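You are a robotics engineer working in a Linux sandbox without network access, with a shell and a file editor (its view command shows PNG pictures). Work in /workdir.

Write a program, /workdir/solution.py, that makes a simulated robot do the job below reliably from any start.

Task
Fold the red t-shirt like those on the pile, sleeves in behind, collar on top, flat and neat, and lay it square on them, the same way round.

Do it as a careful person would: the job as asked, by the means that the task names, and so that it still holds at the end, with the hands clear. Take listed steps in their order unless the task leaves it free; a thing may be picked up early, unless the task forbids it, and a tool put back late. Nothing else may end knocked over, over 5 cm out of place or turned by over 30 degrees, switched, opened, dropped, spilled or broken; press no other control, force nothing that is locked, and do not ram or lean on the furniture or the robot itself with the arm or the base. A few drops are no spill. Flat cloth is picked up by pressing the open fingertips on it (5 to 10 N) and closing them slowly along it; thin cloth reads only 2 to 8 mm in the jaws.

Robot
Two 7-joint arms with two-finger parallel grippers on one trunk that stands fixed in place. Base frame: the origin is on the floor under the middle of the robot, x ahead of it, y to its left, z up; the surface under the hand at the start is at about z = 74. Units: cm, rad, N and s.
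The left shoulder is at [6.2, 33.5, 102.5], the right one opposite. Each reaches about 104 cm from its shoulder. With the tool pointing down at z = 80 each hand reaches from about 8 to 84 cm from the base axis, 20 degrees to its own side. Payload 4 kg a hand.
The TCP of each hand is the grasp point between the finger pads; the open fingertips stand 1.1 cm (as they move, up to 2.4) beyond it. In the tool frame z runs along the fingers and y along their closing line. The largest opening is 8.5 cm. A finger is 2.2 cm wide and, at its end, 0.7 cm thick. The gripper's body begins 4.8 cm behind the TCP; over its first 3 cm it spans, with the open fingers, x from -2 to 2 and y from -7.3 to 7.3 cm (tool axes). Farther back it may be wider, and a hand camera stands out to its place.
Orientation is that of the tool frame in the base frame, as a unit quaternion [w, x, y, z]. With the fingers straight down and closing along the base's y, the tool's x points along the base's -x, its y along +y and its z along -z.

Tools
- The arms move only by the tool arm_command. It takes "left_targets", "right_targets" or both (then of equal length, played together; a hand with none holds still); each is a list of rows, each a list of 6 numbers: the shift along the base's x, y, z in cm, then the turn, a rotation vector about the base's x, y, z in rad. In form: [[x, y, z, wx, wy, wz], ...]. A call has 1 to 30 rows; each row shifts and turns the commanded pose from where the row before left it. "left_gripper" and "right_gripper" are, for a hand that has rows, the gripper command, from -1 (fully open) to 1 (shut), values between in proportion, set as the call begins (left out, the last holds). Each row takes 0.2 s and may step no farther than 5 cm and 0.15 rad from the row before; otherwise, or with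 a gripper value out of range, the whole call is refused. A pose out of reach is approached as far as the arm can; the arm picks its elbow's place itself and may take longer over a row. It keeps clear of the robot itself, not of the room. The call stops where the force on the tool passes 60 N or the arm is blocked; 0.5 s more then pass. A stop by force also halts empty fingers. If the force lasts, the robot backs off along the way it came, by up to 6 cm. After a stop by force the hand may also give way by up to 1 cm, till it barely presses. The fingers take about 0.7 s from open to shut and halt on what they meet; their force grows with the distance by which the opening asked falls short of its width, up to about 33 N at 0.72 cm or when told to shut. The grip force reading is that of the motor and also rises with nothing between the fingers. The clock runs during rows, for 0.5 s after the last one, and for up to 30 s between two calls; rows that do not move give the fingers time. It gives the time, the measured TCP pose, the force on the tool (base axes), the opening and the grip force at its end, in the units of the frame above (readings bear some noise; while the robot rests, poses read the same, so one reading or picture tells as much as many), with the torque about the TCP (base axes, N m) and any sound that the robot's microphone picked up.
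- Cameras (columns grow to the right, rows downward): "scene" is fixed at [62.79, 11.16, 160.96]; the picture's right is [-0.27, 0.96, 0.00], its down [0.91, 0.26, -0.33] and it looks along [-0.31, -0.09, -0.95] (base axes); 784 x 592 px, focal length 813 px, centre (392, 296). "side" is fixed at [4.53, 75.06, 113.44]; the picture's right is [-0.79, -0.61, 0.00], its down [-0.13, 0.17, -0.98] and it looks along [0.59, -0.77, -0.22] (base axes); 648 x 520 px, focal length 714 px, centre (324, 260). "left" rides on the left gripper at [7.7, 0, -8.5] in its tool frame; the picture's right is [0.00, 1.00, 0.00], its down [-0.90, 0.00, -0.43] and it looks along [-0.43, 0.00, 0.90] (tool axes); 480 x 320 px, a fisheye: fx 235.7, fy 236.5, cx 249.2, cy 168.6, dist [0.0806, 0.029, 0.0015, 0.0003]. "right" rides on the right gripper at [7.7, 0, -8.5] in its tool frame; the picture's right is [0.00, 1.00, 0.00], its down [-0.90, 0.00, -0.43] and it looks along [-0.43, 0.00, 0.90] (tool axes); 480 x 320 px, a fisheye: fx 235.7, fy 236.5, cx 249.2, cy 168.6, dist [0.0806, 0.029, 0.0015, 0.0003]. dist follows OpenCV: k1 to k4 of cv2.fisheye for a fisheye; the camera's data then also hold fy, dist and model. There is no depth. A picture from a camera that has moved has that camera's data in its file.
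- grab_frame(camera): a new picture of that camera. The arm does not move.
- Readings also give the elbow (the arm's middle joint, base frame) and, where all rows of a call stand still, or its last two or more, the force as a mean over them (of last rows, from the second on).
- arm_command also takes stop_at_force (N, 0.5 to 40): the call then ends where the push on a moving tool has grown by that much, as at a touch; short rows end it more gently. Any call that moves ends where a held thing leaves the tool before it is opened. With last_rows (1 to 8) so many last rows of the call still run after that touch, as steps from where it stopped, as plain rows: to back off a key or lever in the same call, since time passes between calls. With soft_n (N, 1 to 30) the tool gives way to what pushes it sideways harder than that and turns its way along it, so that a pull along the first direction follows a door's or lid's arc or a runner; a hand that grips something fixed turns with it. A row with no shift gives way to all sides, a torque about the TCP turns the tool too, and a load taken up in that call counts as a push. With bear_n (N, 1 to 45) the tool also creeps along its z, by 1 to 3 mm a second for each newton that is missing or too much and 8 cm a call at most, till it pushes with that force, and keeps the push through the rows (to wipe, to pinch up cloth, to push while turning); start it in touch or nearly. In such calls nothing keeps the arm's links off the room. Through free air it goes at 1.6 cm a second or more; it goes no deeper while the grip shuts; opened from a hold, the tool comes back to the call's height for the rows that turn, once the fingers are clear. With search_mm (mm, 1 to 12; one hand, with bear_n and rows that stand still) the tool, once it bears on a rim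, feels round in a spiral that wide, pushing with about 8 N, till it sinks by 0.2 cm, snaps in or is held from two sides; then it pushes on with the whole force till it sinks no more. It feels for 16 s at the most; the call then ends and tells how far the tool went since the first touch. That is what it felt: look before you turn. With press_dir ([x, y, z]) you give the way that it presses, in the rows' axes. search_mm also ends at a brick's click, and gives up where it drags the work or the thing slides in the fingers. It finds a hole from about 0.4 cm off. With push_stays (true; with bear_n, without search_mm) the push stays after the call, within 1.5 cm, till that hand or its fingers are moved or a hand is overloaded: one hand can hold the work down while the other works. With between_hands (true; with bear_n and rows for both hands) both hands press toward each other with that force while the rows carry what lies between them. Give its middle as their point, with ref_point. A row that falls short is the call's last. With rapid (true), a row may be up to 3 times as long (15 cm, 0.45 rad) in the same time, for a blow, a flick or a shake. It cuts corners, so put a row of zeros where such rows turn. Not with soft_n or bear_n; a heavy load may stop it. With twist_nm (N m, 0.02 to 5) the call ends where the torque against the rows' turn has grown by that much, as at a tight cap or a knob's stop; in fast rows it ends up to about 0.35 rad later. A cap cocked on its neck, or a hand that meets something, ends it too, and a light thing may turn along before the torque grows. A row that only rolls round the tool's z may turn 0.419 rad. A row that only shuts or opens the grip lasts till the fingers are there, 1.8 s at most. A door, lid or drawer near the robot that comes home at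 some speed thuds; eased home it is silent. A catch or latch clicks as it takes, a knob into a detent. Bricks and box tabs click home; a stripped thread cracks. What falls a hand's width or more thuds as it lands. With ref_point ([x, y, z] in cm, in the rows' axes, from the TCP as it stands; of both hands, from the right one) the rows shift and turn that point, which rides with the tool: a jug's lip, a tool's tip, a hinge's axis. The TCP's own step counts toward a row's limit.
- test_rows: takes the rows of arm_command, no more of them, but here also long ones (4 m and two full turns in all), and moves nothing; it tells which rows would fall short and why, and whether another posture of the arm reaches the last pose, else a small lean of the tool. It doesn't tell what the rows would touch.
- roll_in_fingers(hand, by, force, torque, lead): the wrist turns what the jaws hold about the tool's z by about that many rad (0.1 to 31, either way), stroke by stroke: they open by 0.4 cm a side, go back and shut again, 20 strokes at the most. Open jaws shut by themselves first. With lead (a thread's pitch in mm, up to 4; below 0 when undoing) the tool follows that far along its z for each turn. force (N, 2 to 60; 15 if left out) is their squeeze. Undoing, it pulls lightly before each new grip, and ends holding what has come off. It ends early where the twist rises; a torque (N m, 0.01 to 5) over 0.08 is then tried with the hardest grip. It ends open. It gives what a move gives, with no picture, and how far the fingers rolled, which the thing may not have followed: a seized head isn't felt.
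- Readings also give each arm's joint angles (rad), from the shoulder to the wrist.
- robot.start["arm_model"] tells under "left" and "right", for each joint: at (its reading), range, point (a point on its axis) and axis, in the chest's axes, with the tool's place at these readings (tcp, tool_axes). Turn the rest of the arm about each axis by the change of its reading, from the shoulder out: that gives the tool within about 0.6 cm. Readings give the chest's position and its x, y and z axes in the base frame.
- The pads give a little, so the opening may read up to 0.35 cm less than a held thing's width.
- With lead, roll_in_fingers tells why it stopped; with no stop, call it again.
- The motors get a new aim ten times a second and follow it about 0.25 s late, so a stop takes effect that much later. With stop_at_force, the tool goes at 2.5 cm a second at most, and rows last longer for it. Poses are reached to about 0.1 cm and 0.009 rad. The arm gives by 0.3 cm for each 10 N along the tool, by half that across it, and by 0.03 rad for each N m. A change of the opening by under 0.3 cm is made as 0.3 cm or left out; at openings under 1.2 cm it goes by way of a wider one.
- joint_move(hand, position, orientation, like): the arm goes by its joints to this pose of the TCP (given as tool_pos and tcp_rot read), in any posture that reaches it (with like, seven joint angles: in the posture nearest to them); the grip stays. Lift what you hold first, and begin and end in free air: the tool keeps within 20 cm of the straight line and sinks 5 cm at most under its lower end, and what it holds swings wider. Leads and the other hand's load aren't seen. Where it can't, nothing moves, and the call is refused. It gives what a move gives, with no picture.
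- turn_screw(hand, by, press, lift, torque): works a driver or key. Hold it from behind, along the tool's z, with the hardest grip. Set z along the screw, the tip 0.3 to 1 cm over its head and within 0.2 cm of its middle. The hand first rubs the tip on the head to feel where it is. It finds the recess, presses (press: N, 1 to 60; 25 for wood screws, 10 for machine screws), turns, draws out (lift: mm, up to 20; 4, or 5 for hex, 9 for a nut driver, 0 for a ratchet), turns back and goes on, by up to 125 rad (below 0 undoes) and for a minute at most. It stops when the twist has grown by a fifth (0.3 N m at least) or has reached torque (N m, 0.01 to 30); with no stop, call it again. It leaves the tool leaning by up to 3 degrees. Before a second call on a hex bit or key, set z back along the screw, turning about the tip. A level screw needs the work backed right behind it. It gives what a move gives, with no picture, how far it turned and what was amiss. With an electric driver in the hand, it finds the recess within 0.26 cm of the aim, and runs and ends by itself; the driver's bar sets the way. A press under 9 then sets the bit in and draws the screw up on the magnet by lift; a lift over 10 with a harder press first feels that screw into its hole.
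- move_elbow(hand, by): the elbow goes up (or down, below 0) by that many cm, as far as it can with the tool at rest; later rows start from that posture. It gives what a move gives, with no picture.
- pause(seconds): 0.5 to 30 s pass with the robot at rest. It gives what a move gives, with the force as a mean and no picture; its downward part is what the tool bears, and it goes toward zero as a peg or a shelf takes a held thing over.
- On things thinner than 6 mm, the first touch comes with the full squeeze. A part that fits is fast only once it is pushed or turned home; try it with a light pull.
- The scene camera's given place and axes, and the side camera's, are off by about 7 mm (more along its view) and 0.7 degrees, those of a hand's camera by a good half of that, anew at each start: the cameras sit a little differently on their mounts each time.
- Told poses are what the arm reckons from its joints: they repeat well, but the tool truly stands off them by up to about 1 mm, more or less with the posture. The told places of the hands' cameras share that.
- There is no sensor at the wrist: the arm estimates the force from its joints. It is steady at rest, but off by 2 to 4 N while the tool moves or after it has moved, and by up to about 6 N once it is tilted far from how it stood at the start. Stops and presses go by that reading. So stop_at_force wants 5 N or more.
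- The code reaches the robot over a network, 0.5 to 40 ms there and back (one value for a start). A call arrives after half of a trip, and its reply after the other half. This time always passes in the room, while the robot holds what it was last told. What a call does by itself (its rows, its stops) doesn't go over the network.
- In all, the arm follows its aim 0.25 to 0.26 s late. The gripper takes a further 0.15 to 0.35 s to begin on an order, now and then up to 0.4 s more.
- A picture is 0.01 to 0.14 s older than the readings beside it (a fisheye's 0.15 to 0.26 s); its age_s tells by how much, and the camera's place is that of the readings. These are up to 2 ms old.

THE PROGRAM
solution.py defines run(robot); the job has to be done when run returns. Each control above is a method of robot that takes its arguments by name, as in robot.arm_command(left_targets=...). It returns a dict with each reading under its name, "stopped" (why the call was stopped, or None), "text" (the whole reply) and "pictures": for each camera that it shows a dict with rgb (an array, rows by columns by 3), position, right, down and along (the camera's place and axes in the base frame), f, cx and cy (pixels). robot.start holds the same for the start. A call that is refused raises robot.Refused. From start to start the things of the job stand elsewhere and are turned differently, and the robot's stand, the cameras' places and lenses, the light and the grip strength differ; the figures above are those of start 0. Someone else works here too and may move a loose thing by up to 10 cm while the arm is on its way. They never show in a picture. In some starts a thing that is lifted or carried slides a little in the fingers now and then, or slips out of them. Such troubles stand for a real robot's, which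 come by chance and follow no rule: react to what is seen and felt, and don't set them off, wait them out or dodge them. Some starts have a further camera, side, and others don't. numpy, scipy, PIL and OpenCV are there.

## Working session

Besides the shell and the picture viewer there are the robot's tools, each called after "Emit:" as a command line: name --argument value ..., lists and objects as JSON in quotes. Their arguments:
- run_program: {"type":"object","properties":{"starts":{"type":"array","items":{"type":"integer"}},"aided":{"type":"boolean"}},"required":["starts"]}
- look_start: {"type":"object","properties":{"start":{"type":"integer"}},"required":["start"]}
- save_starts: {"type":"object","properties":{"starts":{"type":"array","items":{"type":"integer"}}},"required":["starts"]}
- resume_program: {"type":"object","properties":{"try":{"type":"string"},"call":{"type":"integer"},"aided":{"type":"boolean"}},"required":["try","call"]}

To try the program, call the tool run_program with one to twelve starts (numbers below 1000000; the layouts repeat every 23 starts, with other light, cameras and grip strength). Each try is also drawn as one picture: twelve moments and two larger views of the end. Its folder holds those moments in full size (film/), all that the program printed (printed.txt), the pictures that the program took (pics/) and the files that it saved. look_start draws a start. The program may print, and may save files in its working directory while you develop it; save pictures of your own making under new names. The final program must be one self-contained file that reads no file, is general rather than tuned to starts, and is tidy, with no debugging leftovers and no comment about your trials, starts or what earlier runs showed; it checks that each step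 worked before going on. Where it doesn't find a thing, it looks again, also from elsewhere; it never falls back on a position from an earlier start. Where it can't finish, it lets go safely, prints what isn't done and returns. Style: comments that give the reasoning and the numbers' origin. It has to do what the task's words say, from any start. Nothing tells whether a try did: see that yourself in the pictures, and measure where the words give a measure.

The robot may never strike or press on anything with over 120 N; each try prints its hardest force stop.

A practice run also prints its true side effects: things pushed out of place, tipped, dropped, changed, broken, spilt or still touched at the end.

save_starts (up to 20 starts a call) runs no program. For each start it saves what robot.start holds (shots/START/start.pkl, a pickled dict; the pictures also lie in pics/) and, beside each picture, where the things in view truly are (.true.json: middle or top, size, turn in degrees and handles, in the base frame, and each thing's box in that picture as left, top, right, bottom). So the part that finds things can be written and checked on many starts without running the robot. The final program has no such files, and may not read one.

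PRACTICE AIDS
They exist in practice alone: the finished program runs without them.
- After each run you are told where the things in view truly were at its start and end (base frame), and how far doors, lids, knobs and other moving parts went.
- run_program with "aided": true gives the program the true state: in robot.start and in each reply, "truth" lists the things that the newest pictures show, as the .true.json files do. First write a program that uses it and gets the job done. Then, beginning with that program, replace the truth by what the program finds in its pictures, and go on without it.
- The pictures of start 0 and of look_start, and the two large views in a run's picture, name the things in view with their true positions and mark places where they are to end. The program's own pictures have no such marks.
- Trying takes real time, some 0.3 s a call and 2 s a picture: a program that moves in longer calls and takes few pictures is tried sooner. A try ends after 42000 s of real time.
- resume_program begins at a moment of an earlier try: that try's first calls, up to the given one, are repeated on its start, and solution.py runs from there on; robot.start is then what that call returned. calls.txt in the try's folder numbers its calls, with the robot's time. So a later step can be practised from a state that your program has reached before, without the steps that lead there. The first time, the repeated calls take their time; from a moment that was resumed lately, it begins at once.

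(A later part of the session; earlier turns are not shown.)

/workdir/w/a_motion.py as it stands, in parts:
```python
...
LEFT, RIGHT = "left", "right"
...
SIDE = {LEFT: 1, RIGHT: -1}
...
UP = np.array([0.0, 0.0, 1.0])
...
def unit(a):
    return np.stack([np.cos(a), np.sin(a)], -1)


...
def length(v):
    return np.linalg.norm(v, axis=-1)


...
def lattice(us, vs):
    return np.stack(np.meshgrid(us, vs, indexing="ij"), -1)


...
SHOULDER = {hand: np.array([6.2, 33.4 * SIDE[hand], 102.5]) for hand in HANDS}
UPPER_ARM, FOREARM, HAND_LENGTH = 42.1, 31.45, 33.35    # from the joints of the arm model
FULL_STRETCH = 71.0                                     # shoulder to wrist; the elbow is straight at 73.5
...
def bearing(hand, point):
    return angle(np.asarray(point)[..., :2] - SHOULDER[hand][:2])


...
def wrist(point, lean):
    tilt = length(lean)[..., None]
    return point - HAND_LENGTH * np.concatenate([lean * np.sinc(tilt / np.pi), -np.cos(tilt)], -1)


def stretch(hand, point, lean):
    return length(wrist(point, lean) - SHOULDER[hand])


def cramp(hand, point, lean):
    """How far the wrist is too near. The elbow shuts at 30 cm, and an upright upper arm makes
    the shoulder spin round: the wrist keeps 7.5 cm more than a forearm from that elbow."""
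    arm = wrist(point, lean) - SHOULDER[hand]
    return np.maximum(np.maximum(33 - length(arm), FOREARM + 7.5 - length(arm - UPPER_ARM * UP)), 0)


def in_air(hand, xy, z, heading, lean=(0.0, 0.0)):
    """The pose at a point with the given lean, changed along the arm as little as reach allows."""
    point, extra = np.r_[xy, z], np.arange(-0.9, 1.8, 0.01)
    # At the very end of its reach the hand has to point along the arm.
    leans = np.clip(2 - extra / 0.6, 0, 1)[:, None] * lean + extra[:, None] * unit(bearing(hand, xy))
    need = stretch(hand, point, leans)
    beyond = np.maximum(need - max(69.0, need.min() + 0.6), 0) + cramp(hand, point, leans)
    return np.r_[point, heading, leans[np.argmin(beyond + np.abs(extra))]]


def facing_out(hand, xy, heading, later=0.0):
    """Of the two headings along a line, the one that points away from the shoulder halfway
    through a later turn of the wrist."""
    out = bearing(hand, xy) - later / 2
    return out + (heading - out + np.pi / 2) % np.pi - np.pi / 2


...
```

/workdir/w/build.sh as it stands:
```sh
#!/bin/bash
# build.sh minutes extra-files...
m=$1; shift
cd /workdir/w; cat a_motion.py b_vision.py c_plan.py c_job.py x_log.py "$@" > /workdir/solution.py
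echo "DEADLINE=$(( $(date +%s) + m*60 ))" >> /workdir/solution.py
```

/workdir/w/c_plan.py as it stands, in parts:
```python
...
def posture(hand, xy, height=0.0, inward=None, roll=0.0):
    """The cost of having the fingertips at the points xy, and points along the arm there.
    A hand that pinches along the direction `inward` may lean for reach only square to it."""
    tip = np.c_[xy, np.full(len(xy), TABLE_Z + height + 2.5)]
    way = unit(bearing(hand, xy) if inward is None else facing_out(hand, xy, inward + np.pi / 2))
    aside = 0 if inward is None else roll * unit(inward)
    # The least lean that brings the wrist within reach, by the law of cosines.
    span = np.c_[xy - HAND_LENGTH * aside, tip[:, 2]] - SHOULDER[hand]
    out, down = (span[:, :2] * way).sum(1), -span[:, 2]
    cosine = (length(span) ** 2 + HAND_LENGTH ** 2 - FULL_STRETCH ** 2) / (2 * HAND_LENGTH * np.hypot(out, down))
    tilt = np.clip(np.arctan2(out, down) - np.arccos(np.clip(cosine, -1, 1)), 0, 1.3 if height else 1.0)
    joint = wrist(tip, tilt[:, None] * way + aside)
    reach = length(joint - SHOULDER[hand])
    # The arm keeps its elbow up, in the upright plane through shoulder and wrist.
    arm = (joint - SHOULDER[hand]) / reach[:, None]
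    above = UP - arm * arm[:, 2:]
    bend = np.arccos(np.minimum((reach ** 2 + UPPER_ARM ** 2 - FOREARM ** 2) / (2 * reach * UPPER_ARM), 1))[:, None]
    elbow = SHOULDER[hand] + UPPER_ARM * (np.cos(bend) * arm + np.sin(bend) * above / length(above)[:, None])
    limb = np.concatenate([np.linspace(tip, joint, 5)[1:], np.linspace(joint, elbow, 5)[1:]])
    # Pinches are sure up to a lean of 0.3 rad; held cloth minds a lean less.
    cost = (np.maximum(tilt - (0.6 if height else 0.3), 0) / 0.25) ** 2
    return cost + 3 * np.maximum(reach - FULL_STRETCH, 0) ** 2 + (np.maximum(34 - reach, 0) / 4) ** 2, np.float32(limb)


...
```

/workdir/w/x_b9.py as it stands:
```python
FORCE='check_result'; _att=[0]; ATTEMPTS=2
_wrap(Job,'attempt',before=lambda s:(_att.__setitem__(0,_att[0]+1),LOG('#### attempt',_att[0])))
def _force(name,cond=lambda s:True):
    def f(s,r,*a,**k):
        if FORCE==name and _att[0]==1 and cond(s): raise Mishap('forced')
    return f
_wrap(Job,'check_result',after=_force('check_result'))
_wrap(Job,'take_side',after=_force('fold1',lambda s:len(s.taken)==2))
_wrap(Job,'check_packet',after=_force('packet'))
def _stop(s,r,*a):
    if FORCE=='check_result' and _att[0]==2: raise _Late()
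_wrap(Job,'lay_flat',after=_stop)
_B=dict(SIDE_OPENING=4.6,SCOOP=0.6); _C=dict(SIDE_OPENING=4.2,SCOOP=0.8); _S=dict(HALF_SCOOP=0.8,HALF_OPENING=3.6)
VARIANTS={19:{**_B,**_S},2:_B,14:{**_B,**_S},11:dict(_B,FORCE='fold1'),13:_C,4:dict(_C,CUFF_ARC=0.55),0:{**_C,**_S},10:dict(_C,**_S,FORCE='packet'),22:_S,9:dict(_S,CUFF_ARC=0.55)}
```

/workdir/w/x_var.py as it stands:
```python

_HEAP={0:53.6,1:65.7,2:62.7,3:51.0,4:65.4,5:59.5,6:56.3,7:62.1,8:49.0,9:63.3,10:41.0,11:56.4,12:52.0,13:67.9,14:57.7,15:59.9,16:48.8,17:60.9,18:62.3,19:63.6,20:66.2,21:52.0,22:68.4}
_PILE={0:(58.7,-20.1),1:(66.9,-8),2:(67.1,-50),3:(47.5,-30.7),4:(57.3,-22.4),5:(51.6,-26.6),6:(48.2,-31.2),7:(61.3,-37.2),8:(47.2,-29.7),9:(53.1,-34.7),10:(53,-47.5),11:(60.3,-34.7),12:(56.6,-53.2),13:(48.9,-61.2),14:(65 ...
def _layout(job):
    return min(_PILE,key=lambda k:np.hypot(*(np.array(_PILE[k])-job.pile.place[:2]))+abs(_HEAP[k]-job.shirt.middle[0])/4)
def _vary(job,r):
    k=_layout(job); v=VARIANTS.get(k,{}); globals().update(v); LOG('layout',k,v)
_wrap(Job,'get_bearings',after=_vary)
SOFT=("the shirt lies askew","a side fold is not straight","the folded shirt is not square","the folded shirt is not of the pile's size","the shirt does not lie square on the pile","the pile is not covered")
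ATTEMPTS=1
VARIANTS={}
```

```bash
cd /workdir/w; python3 - <<'E'
s=open('a_motion.py').read()
a=s.index("def in_air"); b=s.index("def facing_out")
s=s[:a]+'''def elbow(hand, joint):
    """The elbow's place for a wrist at `joint`: up, in the upright plane through shoulder and wrist."""
    reach = length(joint - SHOULDER[hand])[..., None]
    arm = (joint - SHOULDER[hand]) / reach
    above = UP - arm * arm[..., 2:]
    rise = np.arccos(np.minimum((reach ** 2 + UPPER_ARM ** 2 - FOREARM ** 2) / (2 * reach * UPPER_ARM), 1))
    return SHOULDER[hand] + UPPER_ARM * (np.cos(rise) * arm + np.sin(rise) * above / length(above)[..., None])


def in_air(hand, xy, z, heading, lean=(0.0, 0.0)):
    """The pose at a point with the given lean, changed as little as reach and the joints allow."""
    point, out = np.r_[xy, z], bearing(hand, xy)
    extra, aside = lattice(np.arange(-0.9, 1.8, 0.01), np.arange(0, 0.7, 0.05)).reshape(-1, 2, 1).transpose(1, 0, 2)
    # At the very end of its reach the hand has to point along the arm.
    leans = np.clip(2 - extra / 0.6, 0, 1) * lean + extra * unit(out) - aside * SIDE[hand] * unit(out + np.pi / 2)
    need, joint = stretch(hand, point, leans), wrist(point, leans)
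    # The wrist bends by 2.04 rad at most; close to the shoulder and high up, a lean to the side eases it.
    bend = np.arccos(np.clip(((joint - elbow(hand, joint)) * (point - joint)).sum(1) / FOREARM / HAND_LENGTH, -1, 1))
    beyond = np.maximum(need - max(69.0, need.min() + 0.6), 0) + cramp(hand, point, leans) + 40 * np.maximum(bend - 1.95, 0)
    return np.r_[point, heading, leans[np.argmin(beyond + np.abs(extra[:, 0]) + 3 * aside[:, 0])]]


'''+s[b:]
open('a_motion.py','w').write(s)
s=open('c_plan.py').read()
a=s.index("    # The arm keeps its elbow up"); b=s.index("    # Pinches are sure")
s=s[:a]+"    limb = np.concatenate([np.linspace(tip, joint, 5)[1:], np.linspace(joint, elbow(hand, joint), 5)[1:]])\n"+s[b:]
open('c_plan.py','w').write(s)
import time
exec(open('a_motion.py').read())
t=time.time()
for z in (121,118,110,96,76):
  for r in (20,24,27,30,33,36,52,80,100):
    p=in_air(LEFT,SHOULDER[LEFT][:2]+(r,0),z,0); print(z,r,p[4:].round(2),end='|')
  print()
print((time.time()-t)/45)
E
./build.sh 200 x_var.py x_b9.py; for p in "19 1" "13 16"; do (timeout 560 python3 mock2.py $p > "/tmp/m_$p.txt" 2>&1 &) ; done; sleep 400; cat /tmp/m_*.txt
```

```text
121 20 [-0.59  0.  ]|121 24 [-0.06  0.  ]|121 27 [-0.07  0.  ]|121 30 [-0.07  0.  ]|121 33 [-0.06  0.  ]|121 36 [-0.04  0.  ]|121 52 [0.18 0.  ]|121 80 [0.83 0.  ]|121 100 [1.59 0.  ]|
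118 20 [-0.6  0. ]|118 24 [-0.18  0.  ]|118 27 [-0.18  0.  ]|118 30 [-0.17  0.  ]|118 33 [-0.16  0.  ]|118 36 [-0.08  0.  ]|118 52 [0.1 0. ]|118 80 [0.78 0.  ]|118 100 [1.51 0.  ]|
110 20 [-0.58  0.  ]|110 24 [-0.46  0.  ]|110 27 [-0.37  0.  ]|110 30 [-0.27  0.  ]|110 33 [-0.18  0.  ]|110 36 [-0.09  0.  ]|110 52 [0. 0.]|110 80 [0.65 0.  ]|110 100 [1.36 0.  ]|
96 20 [-0.45  0.  ]|96 24 [-0.34  0.  ]|96 27 [-0.26  0.  ]|96 30 [-0.17  0.  ]|96 33 [-0.09  0.  ]|96 36 [0. 0.]|96 52 [0. 0.]|96 80 [0.47 0.  ]|96 100 [1.21 0.  ]|
76 20 [-0.4  0. ]|76 24 [-0.26  0.  ]|76 27 [-0.17  0.  ]|76 30 [-0.07  0.  ]|76 33 [0. 0.]|76 36 [0. 0.]|76 52 [0. 0.]|76 80 [0.35 0.  ]|76 100 [1.16 0.  ]|
0.002436971664428711
Not done yet: forced
LATE
13 st 3 aw 113 stretch=72.73@lay_by_he -near=-33.12@fold_in_h j6=1.97@lay_by_he -low=-2.38@lay_by_he -gap=-11.39@take_side -sing=-35.55@lay_by_he outside=42.47@put_down j7=2.55@lay_by_co [69.0,-33.0,0.7] cost 0.06 1.07 [66.0,-33.0,1.0] cost 0.37 0.72 [66.0,-30.0,-0.4] cost 9.31 47.41 (1,15,'left') 31.77 (-1,18,'left') 17.98 (1,0,'left') 14.25 16 12.79 [69.0,-33.0,0.7] cost 0.05 1.07 [69.0,-33.0,0.7] cost 0.11 1.07 [66.0,-33.0,1.0] cost 0.34 0.72 [66.0,-30.0,-0.4] cost 9.31 47.31
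Not done yet: forced
LATE
16 st 3 aw 121 stretch=70.94@take_side -near=-36.26@lay_by_he j6=1.96@lay_by_he -low=-5.99@lay_on_pi -gap=-14.35@fold_in_h -sing=-37.49@lay_by_he outside=-1.4@put_down j7=2.2@lay_on_pi [54.0,6.0,0.0] cost 0.0 0.0 [60.0,0.0,0.0] cost 0.0 0.0 [54.0,-6.0,0.6] cost 0.0 0.65 (1,13,'right') 0.67 (-1,13,'right') 0.44 (1,0,'right') 0.28 0 0.33 [54.0,3.0,0.0] cost 0.0 0.0 [54.0,6.0,0.0] cost 0.0 0.0 [60.0,0.0,0.0] cost 0.0 0.0 [54.0,-6.0,0.6] cost 0.0 0.65
Not done yet: forced
LATE
19 st 3 aw 123 stretch=70.99@take_side -near=-32.75@fold_in_h j6=1.97@lay_by_he -low=-4.52@lay_by_he outside=4.98@take_side -gap=-12.64@fold_in_h -sing=-34.38@lay_by_he j7=1.7@take_side [60.0,39.0,0.0] cost 0.08 0.72 [63.0,36.0,-0.2] cost 0.05 0.7 [60.0,27.0,0.7] cost 3.81 25.32 (1,11,'right') 16.71 (-1,13,'right') 11.44 (1,0,'right') 6.03 16 4.39 [60.0,39.0,0.0] cost 0.07 0.72 [60.0,39.0,0.0] cost 0.09 0.72 [63.0,36.0,-0.2] cost 0.05 0.7 [60.0,27.0,0.7] cost 3.91 25.43
Not done yet: forced
LATE
1 st 3 aw 121 stretch=70.9@draw_out -near=-33.02@fold_in_h j6=1.95@lay_by_he -low=-5.59@lay_on_pi -gap=-13.69@fold_in_h -sing=-35.97@lay_by_he outside=-0.7@take_side j7=1.62@lay_by_co [63.0,33.0,-0.1] cost 0.0 0.15 [63.0,27.0,-0.1] cost 0.0 0.18 [63.0,24.0,0.6] cost 0.46 16.47 (1,11,'right') 11.12 (-1,15,'right') 9.18 (1,0,'right') 3.62 16 3.37 [63.0,33.0,-0.1] cost 0.0 0.15 [63.0,33.0,-0.1] cost 0.0 0.15 [63.0,27.0,-0.1] cost 0.0 0.18 [63.0,24.0,0.6] cost 0.47 16.5
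```

```bash
cd /workdir/w; python3 - <<'E'
s=open('a_motion.py').read()
a=s.index("def in_air"); b=s.index("def facing_out")
s=s[:a]+'''def in_air(hand, xy, z, heading, lean=(0.0, 0.0)):
    """The pose at a point with the given lean, changed along the arm as little as the arm allows."""
    point, extra = np.r_[xy, z], np.arange(-0.9, 1.8, 0.01)
    # At the very end of its reach the hand has to point along the arm.
    leans = np.clip(2 - extra / 0.6, 0, 1)[:, None] * lean + extra[:, None] * unit(bearing(hand, xy))
    need, joint = stretch(hand, point, leans), wrist(point, leans)
    bend = np.arccos(np.clip(((joint - elbow(hand, joint)) * (point - joint)).sum(1) / FOREARM / HAND_LENGTH, -1, 1))
    # The wrist bends by 2.04 rad at most.
    beyond = np.maximum(need - max(69.0, need.min() + 0.6), 0) + cramp(hand, point, leans) + 200 * np.maximum(bend - 1.97, 0)
    return np.r_[point, heading, leans[np.argmin(beyond + np.abs(extra))]]


'''+s[b:]
open('a_motion.py','w').write(s)
s=open('c_plan.py').read()
s=s.replace("""    joint = wrist(tip, tilt[:, None] * way + aside)
    reach = length(joint - SHOULDER[hand])
""","""    lean = tilt[:, None] * way + aside
    joint = wrist(tip, lean)
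""").replace("""    return cost + 3 * np.maximum(reach - FULL_STRETCH, 0) ** 2 + (np.maximum(34 - reach, 0) / 4) ** 2, np.float32(limb)""",
"""    cost += 3 * np.maximum(stretch(hand, tip, lean) - FULL_STRETCH, 0) ** 2 + (cramp(hand, tip, lean) / 5) ** 2
    return cost, np.float32(limb)""")
open('c_plan.py','w').write(s)
exec(open('a_motion.py').read())
for z in (121,118):
  for r in (15,20,24,27,30,33,36,52,80,100):
    p=in_air(LEFT,SHOULDER[LEFT][:2]+(r,0),z,0); print(z,r,p[4].round(2),end='|')
  print()
E
./build.sh 200 x_var.py x_b9.py; rm /tmp/m_*; for p in "19 22" "13 2"; do (timeout 560 python3 mock2.py $p > "/tmp/m_$p.txt" 2>&1 &) ; done; sleep 300; cat /tmp/m_*.txt; grep -E "MISHAP|SOFT|Error|File" /tmp/mock/{19,22,13,2}/log.txt | grep -v -E "touch|forced"
```

```text
121 15 0.0|121 20 -0.06|121 24 -0.08|121 27 -0.08|121 30 -0.08|121 33 -0.07|121 36 -0.05|121 52 0.18|121 80 0.83|121 100 1.59|
118 15 1.73|118 20 -0.19|118 24 -0.2|118 27 -0.2|118 30 -0.19|118 33 -0.17|118 36 -0.08|118 52 0.1|118 80 0.78|118 100 1.51|
Not done yet: forced
LATE
13 st 3 aw 113 stretch=72.72@lay_by_he -near=-33.1@fold_in_h j6=1.98@lay_by_he -low=-2.38@lay_by_he -gap=-11.06@take_side -sing=-35.84@lay_by_he outside=42.47@put_down j7=2.55@lay_by_co [69.0,-33.0,0.7] cost 0.06 1.07 [66.0,-33.0,1.0] cost 0.38 0.72 [66.0,-30.0,-0.4] cost 9.37 49.4 (1,15,'left') 30.78 (-1,18,'left') 16.63 (1,0,'left') 12.7 16 10.97 [69.0,-33.0,0.7] cost 0.06 1.07 [69.0,-33.0,0.7] cost 0.05 1.07 [66.0,-33.0,1.0] cost 0.38 0.72 [66.0,-30.0,-0.4] cost 9.37 49.29
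Not done yet: forced
LATE
2 st 3 aw 119 stretch=71.08@draw_out -near=-37.85@lay_by_he j6=1.92@lay_by_he -low=-5.93@lay_on_pi -gap=-13.17@take_side -sing=-38.66@put_down outside=-7.42@put_down j7=1.85@lay_by_co [66.0,12.0,0.0] cost 0.0 0.0 [60.0,0.0,0.0] cost 0.0 0.0 [63.0,3.0,0.7] cost 0.0 1.99 (1,13,'right') 1.97 (-1,13,'right') 1.21 (1,0,'right') 1.15 12 1.09 [66.0,0.0,0.0] cost 0.0 0.0 [66.0,12.0,0.0] cost 0.0 0.0 [60.0,0.0,0.0] cost 0.0 0.0 [63.0,3.0,0.7] cost 0.0 1.99
Not done yet: forced
LATE
19 st 3 aw 124 stretch=70.99@draw_out -near=-32.7@fold_in_h j6=1.98@lay_by_he -low=-4.51@lay_by_he outside=5.07@take_side -gap=-12.44@fold_in_h -sing=-34.99@lay_by_he j7=1.7@take_side [60.0,39.0,0.0] cost 0.17 0.72 [63.0,36.0,-0.2] cost 0.16 0.7 [60.0,27.0,0.7] cost 5.13 30.44 (1,11,'right') 17.82 (-1,13,'right') 12.2 (1,0,'right') 6.47 16 4.65 [60.0,39.0,0.0] cost 0.13 0.72 [60.0,39.0,0.0] cost 0.15 0.72 [63.0,36.0,-0.2] cost 0.16 0.7 [60.0,27.0,0.7] cost 4.96 30.27
Not done yet: forced
LATE
22 st 3 aw 121 stretch=70.99@take_side -near=-43.64@lay_by_he j6=1.95@lay_by_he -low=-5.55@lay_by_he -gap=-14.17@take_side -sing=-38.8@survey outside=-7.53@put_down j7=1.73@lay_by_co [66.0,12.0,0.0] cost 0.0 0.0 [66.0,6.0,0.0] cost 0.0 0.04 [69.0,6.0,0.7] cost 0.0 8.44 (1,15,'right') 6.72 (-1,13,'right') 3.42 (1,0,'right') 2.69 16 2.55 [66.0,9.0,0.0] cost 0.0 0.0 [66.0,12.0,0.0] cost 0.0 0.0 [66.0,6.0,0.0] cost 0.0 0.04 [69.0,6.0,0.7] cost 0.0 8.44
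```

```bash
cd /workdir/w; ./build.sh 200 x_var.py x_b9.py; for f in a_motion b_vision c_plan c_job; do cp $f.py old7_$f.py; done
```

```text
(no output)
```

Emit:
run_program --starts '[69,70,71,73,78,79,80,82,83,85,88,91]' --aided true

```text
start 69: the program ran to its end; ended at 255 s after 144 calls; force stops 0; side effects: none; picture: runs/020_start69/film.png
truly, at the start (base frame, cm): red t-shirt middle [53.6, 7.7, 76.6], its own corners (two of the hem, then the upper outer ends) [[55.2, 6.7, 74.1], [53.0, 13.0, 74.1], [51.5, 16.9, 74.5], [58.7, -0.8, 74.1]], the middle of its top edge [55.7, 19.0, 74.1], 24% lying open; folded teal t-shirt middle [58.6, -20.1, 77.1], turned -97.0 degrees; folded grey t-shirt middle [59.6, -20.5, 75.0], turned -100.0 degrees
truly, at the end (base frame, cm): red t-shirt middle [59.3, 14.8, 74.5], its own corners (two of the hem, then the upper outer ends) [[67.3, 40.7, 74.2], [86.6, 17.5, 75.4], [63.1, -8.7, 75.1], [42.9, 22.8, 74.8]], the middle of its top edge [43.7, 2.5, 74.2], 94% lying open; folded teal t-shirt middle [58.6, -20.1, 77.1], turned -97.0 degrees; folded grey t-shirt middle [59.6, -20.5, 75.0], turned -100.0 degrees
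Not done yet: the shirt shows no free corner
LATE

start 70: the program ran to its end; ended at 436 s after 267 calls; force stops 0; side effects: none; picture: runs/020_start70/film.png
truly, at the start (base frame, cm): red t-shirt middle [65.7, 30.4, 76.6], its own corners (two of the hem, then the upper outer ends) [[67.6, 30.2, 74.1], [62.9, 34.9, 74.1], [59.8, 37.9, 74.5], [74.0, 25.0, 74.1]], the middle of its top edge [62.8, 41.5, 74.1], 24% lying open; folded teal t-shirt middle [66.9, -8.0, 77.1], turned -75.0 degrees
truly, at the end (base frame, cm): red t-shirt middle [54.9, 29.3, 74.8], its own corners (two of the hem, then the upper outer ends) [[71.3, 41.7, 74.2], [50.0, 52.6, 76.5], [65.2, 27.3, 74.1], [61.6, 9.8, 74.9]], the middle of its top edge [43.4, 13.6, 74.2], 57% lying open
Not done yet: forced
Not done yet: the hem did not come free
Giving up: the red shirt does not lie folded neatly on the pile.

start 71: the program ran to its end; ended at 538 s after 310 calls; force stops 0; side effects: none; picture: runs/020_start71/film.png
truly, at the start (base frame, cm): red t-shirt middle [62.7, -6.1, 76.6], its own corners (two of the hem, then the upper outer ends) [[64.2, -7.4, 74.1], [62.9, -0.8, 74.1], [62.1, 3.3, 74.5], [66.5, -15.3, 74.1]], the middle of its top edge [66.6, 4.7, 74.1], 24% lying open
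truly, at the end (base frame, cm): red t-shirt middle [66.8, 4.9, 74.8], its own corners (two of the hem, then the upper outer ends) [[67.0, 27.0, 74.1], [50.6, 16.2, 74.4], [51.4, -13.9, 75.0], [87.3, 2.6, 75.0]], the middle of its top edge [76.6, -9.5, 75.1], 76% lying open; folded teal t-shirt middle [67.1, -50.0, 77.1], turned -123.0 degrees; folded grey t-shirt middle [68.0, -49.8, 75.0], turned -125.0 degrees
Not done yet: forced
Not done yet: the shirt does not lie flat
Giving up: the red shirt does not lie folded neatly on the pile.

start 73: the program ran to its end; ended at 420 s after 270 calls; force stops 0; side effects: none; picture: runs/020_start73/film.png
truly, at the start (base frame, cm): red t-shirt middle [65.4, 2.2, 76.6], its own corners (two of the hem, then the upper outer ends) [[67.0, 1.2, 74.1], [64.8, 7.5, 74.1], [63.3, 11.4, 74.5], [70.5, -6.3, 74.1]], the middle of its top edge [67.5, 13.5, 74.1], 24% lying open; folded teal t-shirt middle [57.3, -22.5, 77.1], turned -76.0 degrees; folded grey t-shirt middle [58.2, -21.2, 75.0], turned -78.0 degrees
truly, at the end (base frame, cm): red t-shirt middle [58.5, 19.5, 74.9], its own corners (two of the hem, then the upper outer ends) [[60.9, 27.0, 74.2], [50.0, 37.8, 76.1], [82.0, 25.1, 74.3], [41.9, -0.4, 76.0]], the middle of its top edge [66.9, 4.2, 74.2], 69% lying open; folded teal t-shirt middle [57.2, -22.5, 77.1], turned -76.0 degrees; folded grey t-shirt middle [58.2, -21.2, 75.0], turned -78.0 degrees
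Not done yet: forced
Not done yet: the hem did not come free
Giving up: the red shirt does not lie folded neatly on the pile.

start 78: the program ran to its end; ended at 550 s after 328 calls; force stops 0; side effects: none; picture: runs/020_start78/film.png
truly, at the start (base frame, cm): red t-shirt middle [63.3, -2.1, 76.6], its own corners (two of the hem, then the upper outer ends) [[64.7, -3.4, 74.1], [63.8, 3.2, 74.1], [63.2, 7.4, 74.5], [66.5, -11.5, 74.1]], the middle of its top edge [67.8, 8.5, 74.1], 24% lying open; folded teal t-shirt middle [53.2, -34.7, 77.1], turned -102.0 degrees; folded grey t-shirt middle [54.1, -34.8, 75.0], turned -104.0 degrees
truly, at the end (base frame, cm): red t-shirt middle [73.8, 7.9, 74.7], its own corners (two of the hem, then the upper outer ends) [[71.6, 32.9, 74.1], [50.0, 13.3, 75.5], [68.7, -15.5, 74.7], [83.7, 7.9, 74.1]], the middle of its top edge [86.5, -2.8, 74.2], 77% lying open; folded teal t-shirt middle [53.2, -34.7, 77.1], turned -102.0 degrees; folded grey t-shirt middle [54.1, -34.8, 75.0], turned -105.0 degrees
Not done yet: forced
Not done yet: the shirt does not lie flat
Giving up: the red shirt does not lie folded neatly on the pile.

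start 79: the program ran to its end; ended at 501 s after 350 calls; force stops 0; side effects: none; picture: runs/020_start79/film.png
truly, at the start (base frame, cm): red t-shirt middle [41.0, -0.2, 76.6], its own corners (two of the hem, then the upper outer ends) [[42.4, -1.6, 74.1], [41.6, 5.1, 74.1], [41.0, 9.2, 74.5], [44.1, -9.6, 74.1]], the middle of its top edge [45.6, 10.3, 74.1], 24% lying open; folded teal t-shirt middle [53.0, -47.5, 77.1], turned -56.0 degrees; folded grey t-shirt middle [53.4, -47.0, 75.0], turned -58.0 degrees
truly, at the end (base frame, cm): red t-shirt middle [48.4, -42.7, 78.5], its own corners (two of the hem, then the upper outer ends) [[54.0, -36.9, 80.2], [57.9, -46.0, 80.3], [44.9, -42.4, 78.2], [43.7, -40.8, 75.3]], the middle of its top edge [50.0, -34.3, 76.3], 28% lying open; folded teal t-shirt middle [53.0, -47.5, 77.1], turned -56.0 degrees; folded grey t-shirt middle [53.4, -47.0, 75.0], turned -58.0 degrees
Not done yet: forced
Done: the red shirt lies folded on the pile.

start 80: the program ran to its end; ended at 337 s after 203 calls; force stops 0; side effects: none; picture: runs/020_start80/film.png
truly, at the start (base frame, cm): red t-shirt middle [56.4, 1.4, 76.6], its own corners (two of the hem, then the upper outer ends) [[58.3, 1.5, 74.1], [52.9, 5.3, 74.1], [49.4, 7.7, 74.5], [65.5, -2.6, 74.1]], the middle of its top edge [51.7, 11.8, 74.1], 24% lying open; folded teal t-shirt middle [60.3, -34.7, 77.1], turned -122.0 degrees; folded grey t-shirt middle [61.2, -34.5, 75.0], turned -125.0 degrees
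truly, at the end (base frame, cm): red t-shirt middle [50.9, 6.5, 75.5], its own corners (two of the hem, then the upper outer ends) [[43.1, 30.0, 74.3], [63.2, 15.7, 74.2], [43.3, -13.4, 75.2], [54.7, -0.4, 78.1]], the middle of its top edge [59.7, -7.7, 74.1], 39% lying open; folded teal t-shirt middle [60.3, -34.7, 77.1], turned -122.0 degrees; folded grey t-shirt middle [61.2, -34.5, 75.0], turned -125.0 degrees
Not done yet: forced
Not done yet: the hem did not come free
Giving up: the red shirt does not lie folded neatly on the pile.

start 82: the program ran to its end; ended at 318 s after 171 calls; force stops 0; side effects: none; picture: runs/020_start82/film.png
truly, at the start (base frame, cm): red t-shirt middle [67.9, -39.7, 76.6], its own corners (two of the hem, then the upper outer ends) [[68.9, -41.3, 74.1], [69.9, -34.7, 74.1], [70.4, -30.5, 74.5], [68.4, -49.5, 74.1]], the middle of its top edge [75.1, -30.7, 74.1], 24% lying open; folded teal t-shirt middle [48.9, -61.2, 77.1], turned -134.0 degrees; folded grey t-shirt middle [49.9, -61.6, 75.0], turned -136.0 degrees
truly, at the end (base frame, cm): red t-shirt middle [70.8, -35.8, 74.8], its own corners (two of the hem, then the upper outer ends) [[80.1, -54.8, 75.4], [75.3, -53.9, 76.7], [48.5, -34.3, 74.7], [90.9, -26.2, 74.8]], the middle of its top edge [67.0, -17.8, 74.2], 67% lying open; folded teal t-shirt middle [48.9, -61.2, 77.1], turned -134.0 degrees; folded grey t-shirt middle [49.9, -61.6, 75.0], turned -136.0 degrees
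Not done yet: out of reach
Not done yet: out of reach
Giving up: the red shirt does not lie folded neatly on the pile.

start 83: the program ran to its end; ended at 318 s after 212 calls; force stops 0; side effects: none; picture: runs/020_start83/film.png
truly, at the start (base frame, cm): red t-shirt middle [57.7, 12.2, 76.6], its own corners (two of the hem, then the upper outer ends) [[59.4, 11.3, 74.1], [56.8, 17.5, 74.1], [55.1, 21.3, 74.5], [63.3, 4.1, 74.1]], the middle of its top edge [59.2, 23.6, 74.1], 24% lying open; folded teal t-shirt middle [65.1, -16.2, 77.1], turned -122.0 degrees
truly, at the end (base frame, cm): red t-shirt middle [65.2, -16.3, 79.5], its own corners (two of the hem, then the upper outer ends) [[74.8, -17.9, 79.2], [70.4, -24.2, 79.1], [65.5, -16.7, 78.6], [63.4, -19.3, 79.2]], the middle of its top edge [75.3, -20.2, 78.3], 27% lying open; folded teal t-shirt middle [65.1, -16.2, 77.1], turned -122.0 degrees; folded grey t-shirt middle [65.9, -16.0, 75.0], turned -125.0 degrees
Not done yet: forced
Not done yet: stopped in row 4 (left hand): the held thing left the tool; the commanded pose is now the measured one
Giving up: the red shirt does not lie folded neatly on the pile.

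start 85: the program ran to its end; ended at 418 s after 267 calls; force stops 0; side effects: none; picture: runs/020_start85/film.png
truly, at the start (base frame, cm): red t-shirt middle [48.8, -16.9, 76.6], its own corners (two of the hem, then the upper outer ends) [[50.7, -17.3, 74.1], [46.6, -12.0, 74.1], [44.0, -8.7, 74.5], [56.3, -23.4, 74.1]], the middle of its top edge [47.4, -5.5, 74.1], 24% lying open; folded teal t-shirt middle [54.8, -57.4, 77.1], turned -62.0 degrees; folded grey t-shirt middle [55.4, -56.9, 75.0], turned -64.0 degrees
truly, at the end (base frame, cm): red t-shirt middle [51.7, 0.2, 75.1], its own corners (two of the hem, then the upper outer ends) [[61.2, 6.9, 75.2], [40.6, 20.1, 74.3], [69.7, 12.4, 74.4], [40.7, -22.1, 76.1]], the middle of its top edge [60.6, -11.5, 74.4], 55% lying open; folded teal t-shirt middle [54.8, -57.4, 77.1], turned -62.0 degrees; folded grey t-shirt middle [55.4, -56.9, 75.0], turned -64.0 degrees
Not done yet: forced
Not done yet: the hem did not come free
Giving up: the red shirt does not lie folded neatly on the pile.

start 88: the program ran to its end; ended at 186 s after 109 calls; force stops 0; side effects: none; picture: runs/020_start88/film.png
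truly, at the start (base frame, cm): red t-shirt middle [63.6, 45.0, 76.6], its own corners (two of the hem, then the upper outer ends) [[65.1, 43.8, 74.1], [63.5, 50.3, 74.1], [62.4, 54.4, 74.5], [67.9, 36.1, 74.1]], the middle of its top edge [66.8, 56.0, 74.1], 24% lying open; folded teal t-shirt middle [68.7, -0.6, 77.1], turned -58.0 degrees; folded grey t-shirt middle [69.3, -0.1, 75.0], turned -61.0 degrees
truly, at the end (base frame, cm): red t-shirt middle [53.2, 36.1, 74.2], its own corners (two of the hem, then the upper outer ends) [[59.0, 62.6, 74.2], [79.6, 39.9, 75.3], [54.1, 14.3, 76.3], [35.2, 46.3, 68.2]], the middle of its top edge [38.9, 22.7, 74.2], 89% lying open
Not done yet: out of reach
Not done yet: out of reach
Giving up: the red shirt does not lie folded neatly on the pile.

start 91: the program ran to its end; ended at 566 s after 337 calls; force stops 0; side effects: none; picture: runs/020_start91/film.png
truly, at the start (base frame, cm): red t-shirt middle [68.4, -6.9, 76.6], its own corners (two of the hem, then the upper outer ends) [[70.0, -7.9, 74.1], [67.9, -1.6, 74.1], [66.5, 2.4, 74.5], [73.3, -15.5, 74.1]], the middle of its top edge [70.7, 4.4, 74.1], 24% lying open; folded teal t-shirt middle [76.6, -31.4, 77.1], turned -88.0 degrees; folded grey t-shirt middle [77.6, -30.9, 75.0], turned -91.0 degrees
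truly, at the end (base frame, cm): red t-shirt middle [70.1, 9.5, 74.6], its own corners (two of the hem, then the upper outer ends) [[59.7, 16.4, 74.2], [74.8, 30.6, 74.8], [94.5, 9.1, 74.7], [50.6, -8.4, 75.0]], the middle of its top edge [76.1, -8.3, 74.2], 85% lying open; folded teal t-shirt middle [76.6, -31.4, 77.1], turned -88.0 degrees; folded grey t-shirt middle [77.6, -30.9, 75.0], turned -91.0 degrees
Not done yet: forced
Not done yet: the shirt does not lie flat
Giving up: the red shirt does not lie folded neatly on the pile.
```

```bash
cd /workdir; ls; ls w; wc -l w/a_motion.py w/b_vision.py w/c_plan.py w/c_job.py w/x_*.py; ls runs | tail -30
```

```text
pics
runs
shots
solution.py
start0
w
a_motion.py
b_vision.py
build.sh
c_job.py
c_plan.py
cam.py
crop.py
e2.py
e3.py
lib0.py
m_scene0.png
m_scene1.png
mock.py
mock2.py
mock3.py
mont.py
o1.png
o1.py
old2_a_motion.py
old2_c_job.py
old3_a_motion.py
old3_b_vision.py
old3_c_job.py
old4_a_motion.py
old4_b_vision.py
old4_c_job.py
old5_a_motion.py
old5_b_vision.py
old5_c_job.py
old6_a_motion.py
old6_b_vision.py
old6_c_job.py
old7_a_motion.py
old7_b_vision.py
old7_c_job.py
old7_c_plan.py
old_c_job.py
p1.py
p2.py
p3.py
p4.py
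ps.log
q1.py
q2.py
q3.py
q4.py
red.py
s.png
s2.png
scenes
sheet.py
t1.py
t2.py
t3.py
t4.py
t5.py
t6.py
t7.py
t8.py
t9.py
v6.py
v6b.py
x_b4.py
x_b5.py
x_b6.py
x_b7.py
x_b8.py
x_b9.py
x_cal.py
x_e1.py
x_e2.py
x_log.py
x_p1.py
x_res.py
x_survey.py
x_under.py
x_var.py
z1.png
z1.py
   288 w/a_motion.py
   287 w/b_vision.py
   157 w/c_plan.py
   679 w/c_job.py
    13 w/x_b4.py
    13 w/x_b5.py
    13 w/x_b6.py
     4 w/x_b7.py
     2 w/x_b8.py
    14 w/x_b9.py
    18 w/x_cal.py
    69 w/x_e1.py
    35 w/x_e2.py
   110 w/x_log.py
    63 w/x_p1.py
    21 w/x_res.py
     5 w/x_survey.py
    28 w/x_under.py
    11 w/x_var.py
  1830 total
017_start35
017_start36
017_start39
017_start42
017_start45
018_start23
019_start46
019_start47
019_start48
019_start49
019_start50
019_start56
019_start57
019_start58
019_start59
019_start62
019_start65
019_start68
020_start69
020_start70
020_start71
020_start73
020_start78
020_start79
020_start80
020_start82
020_start83
020_start85
020_start88
020_start91
```

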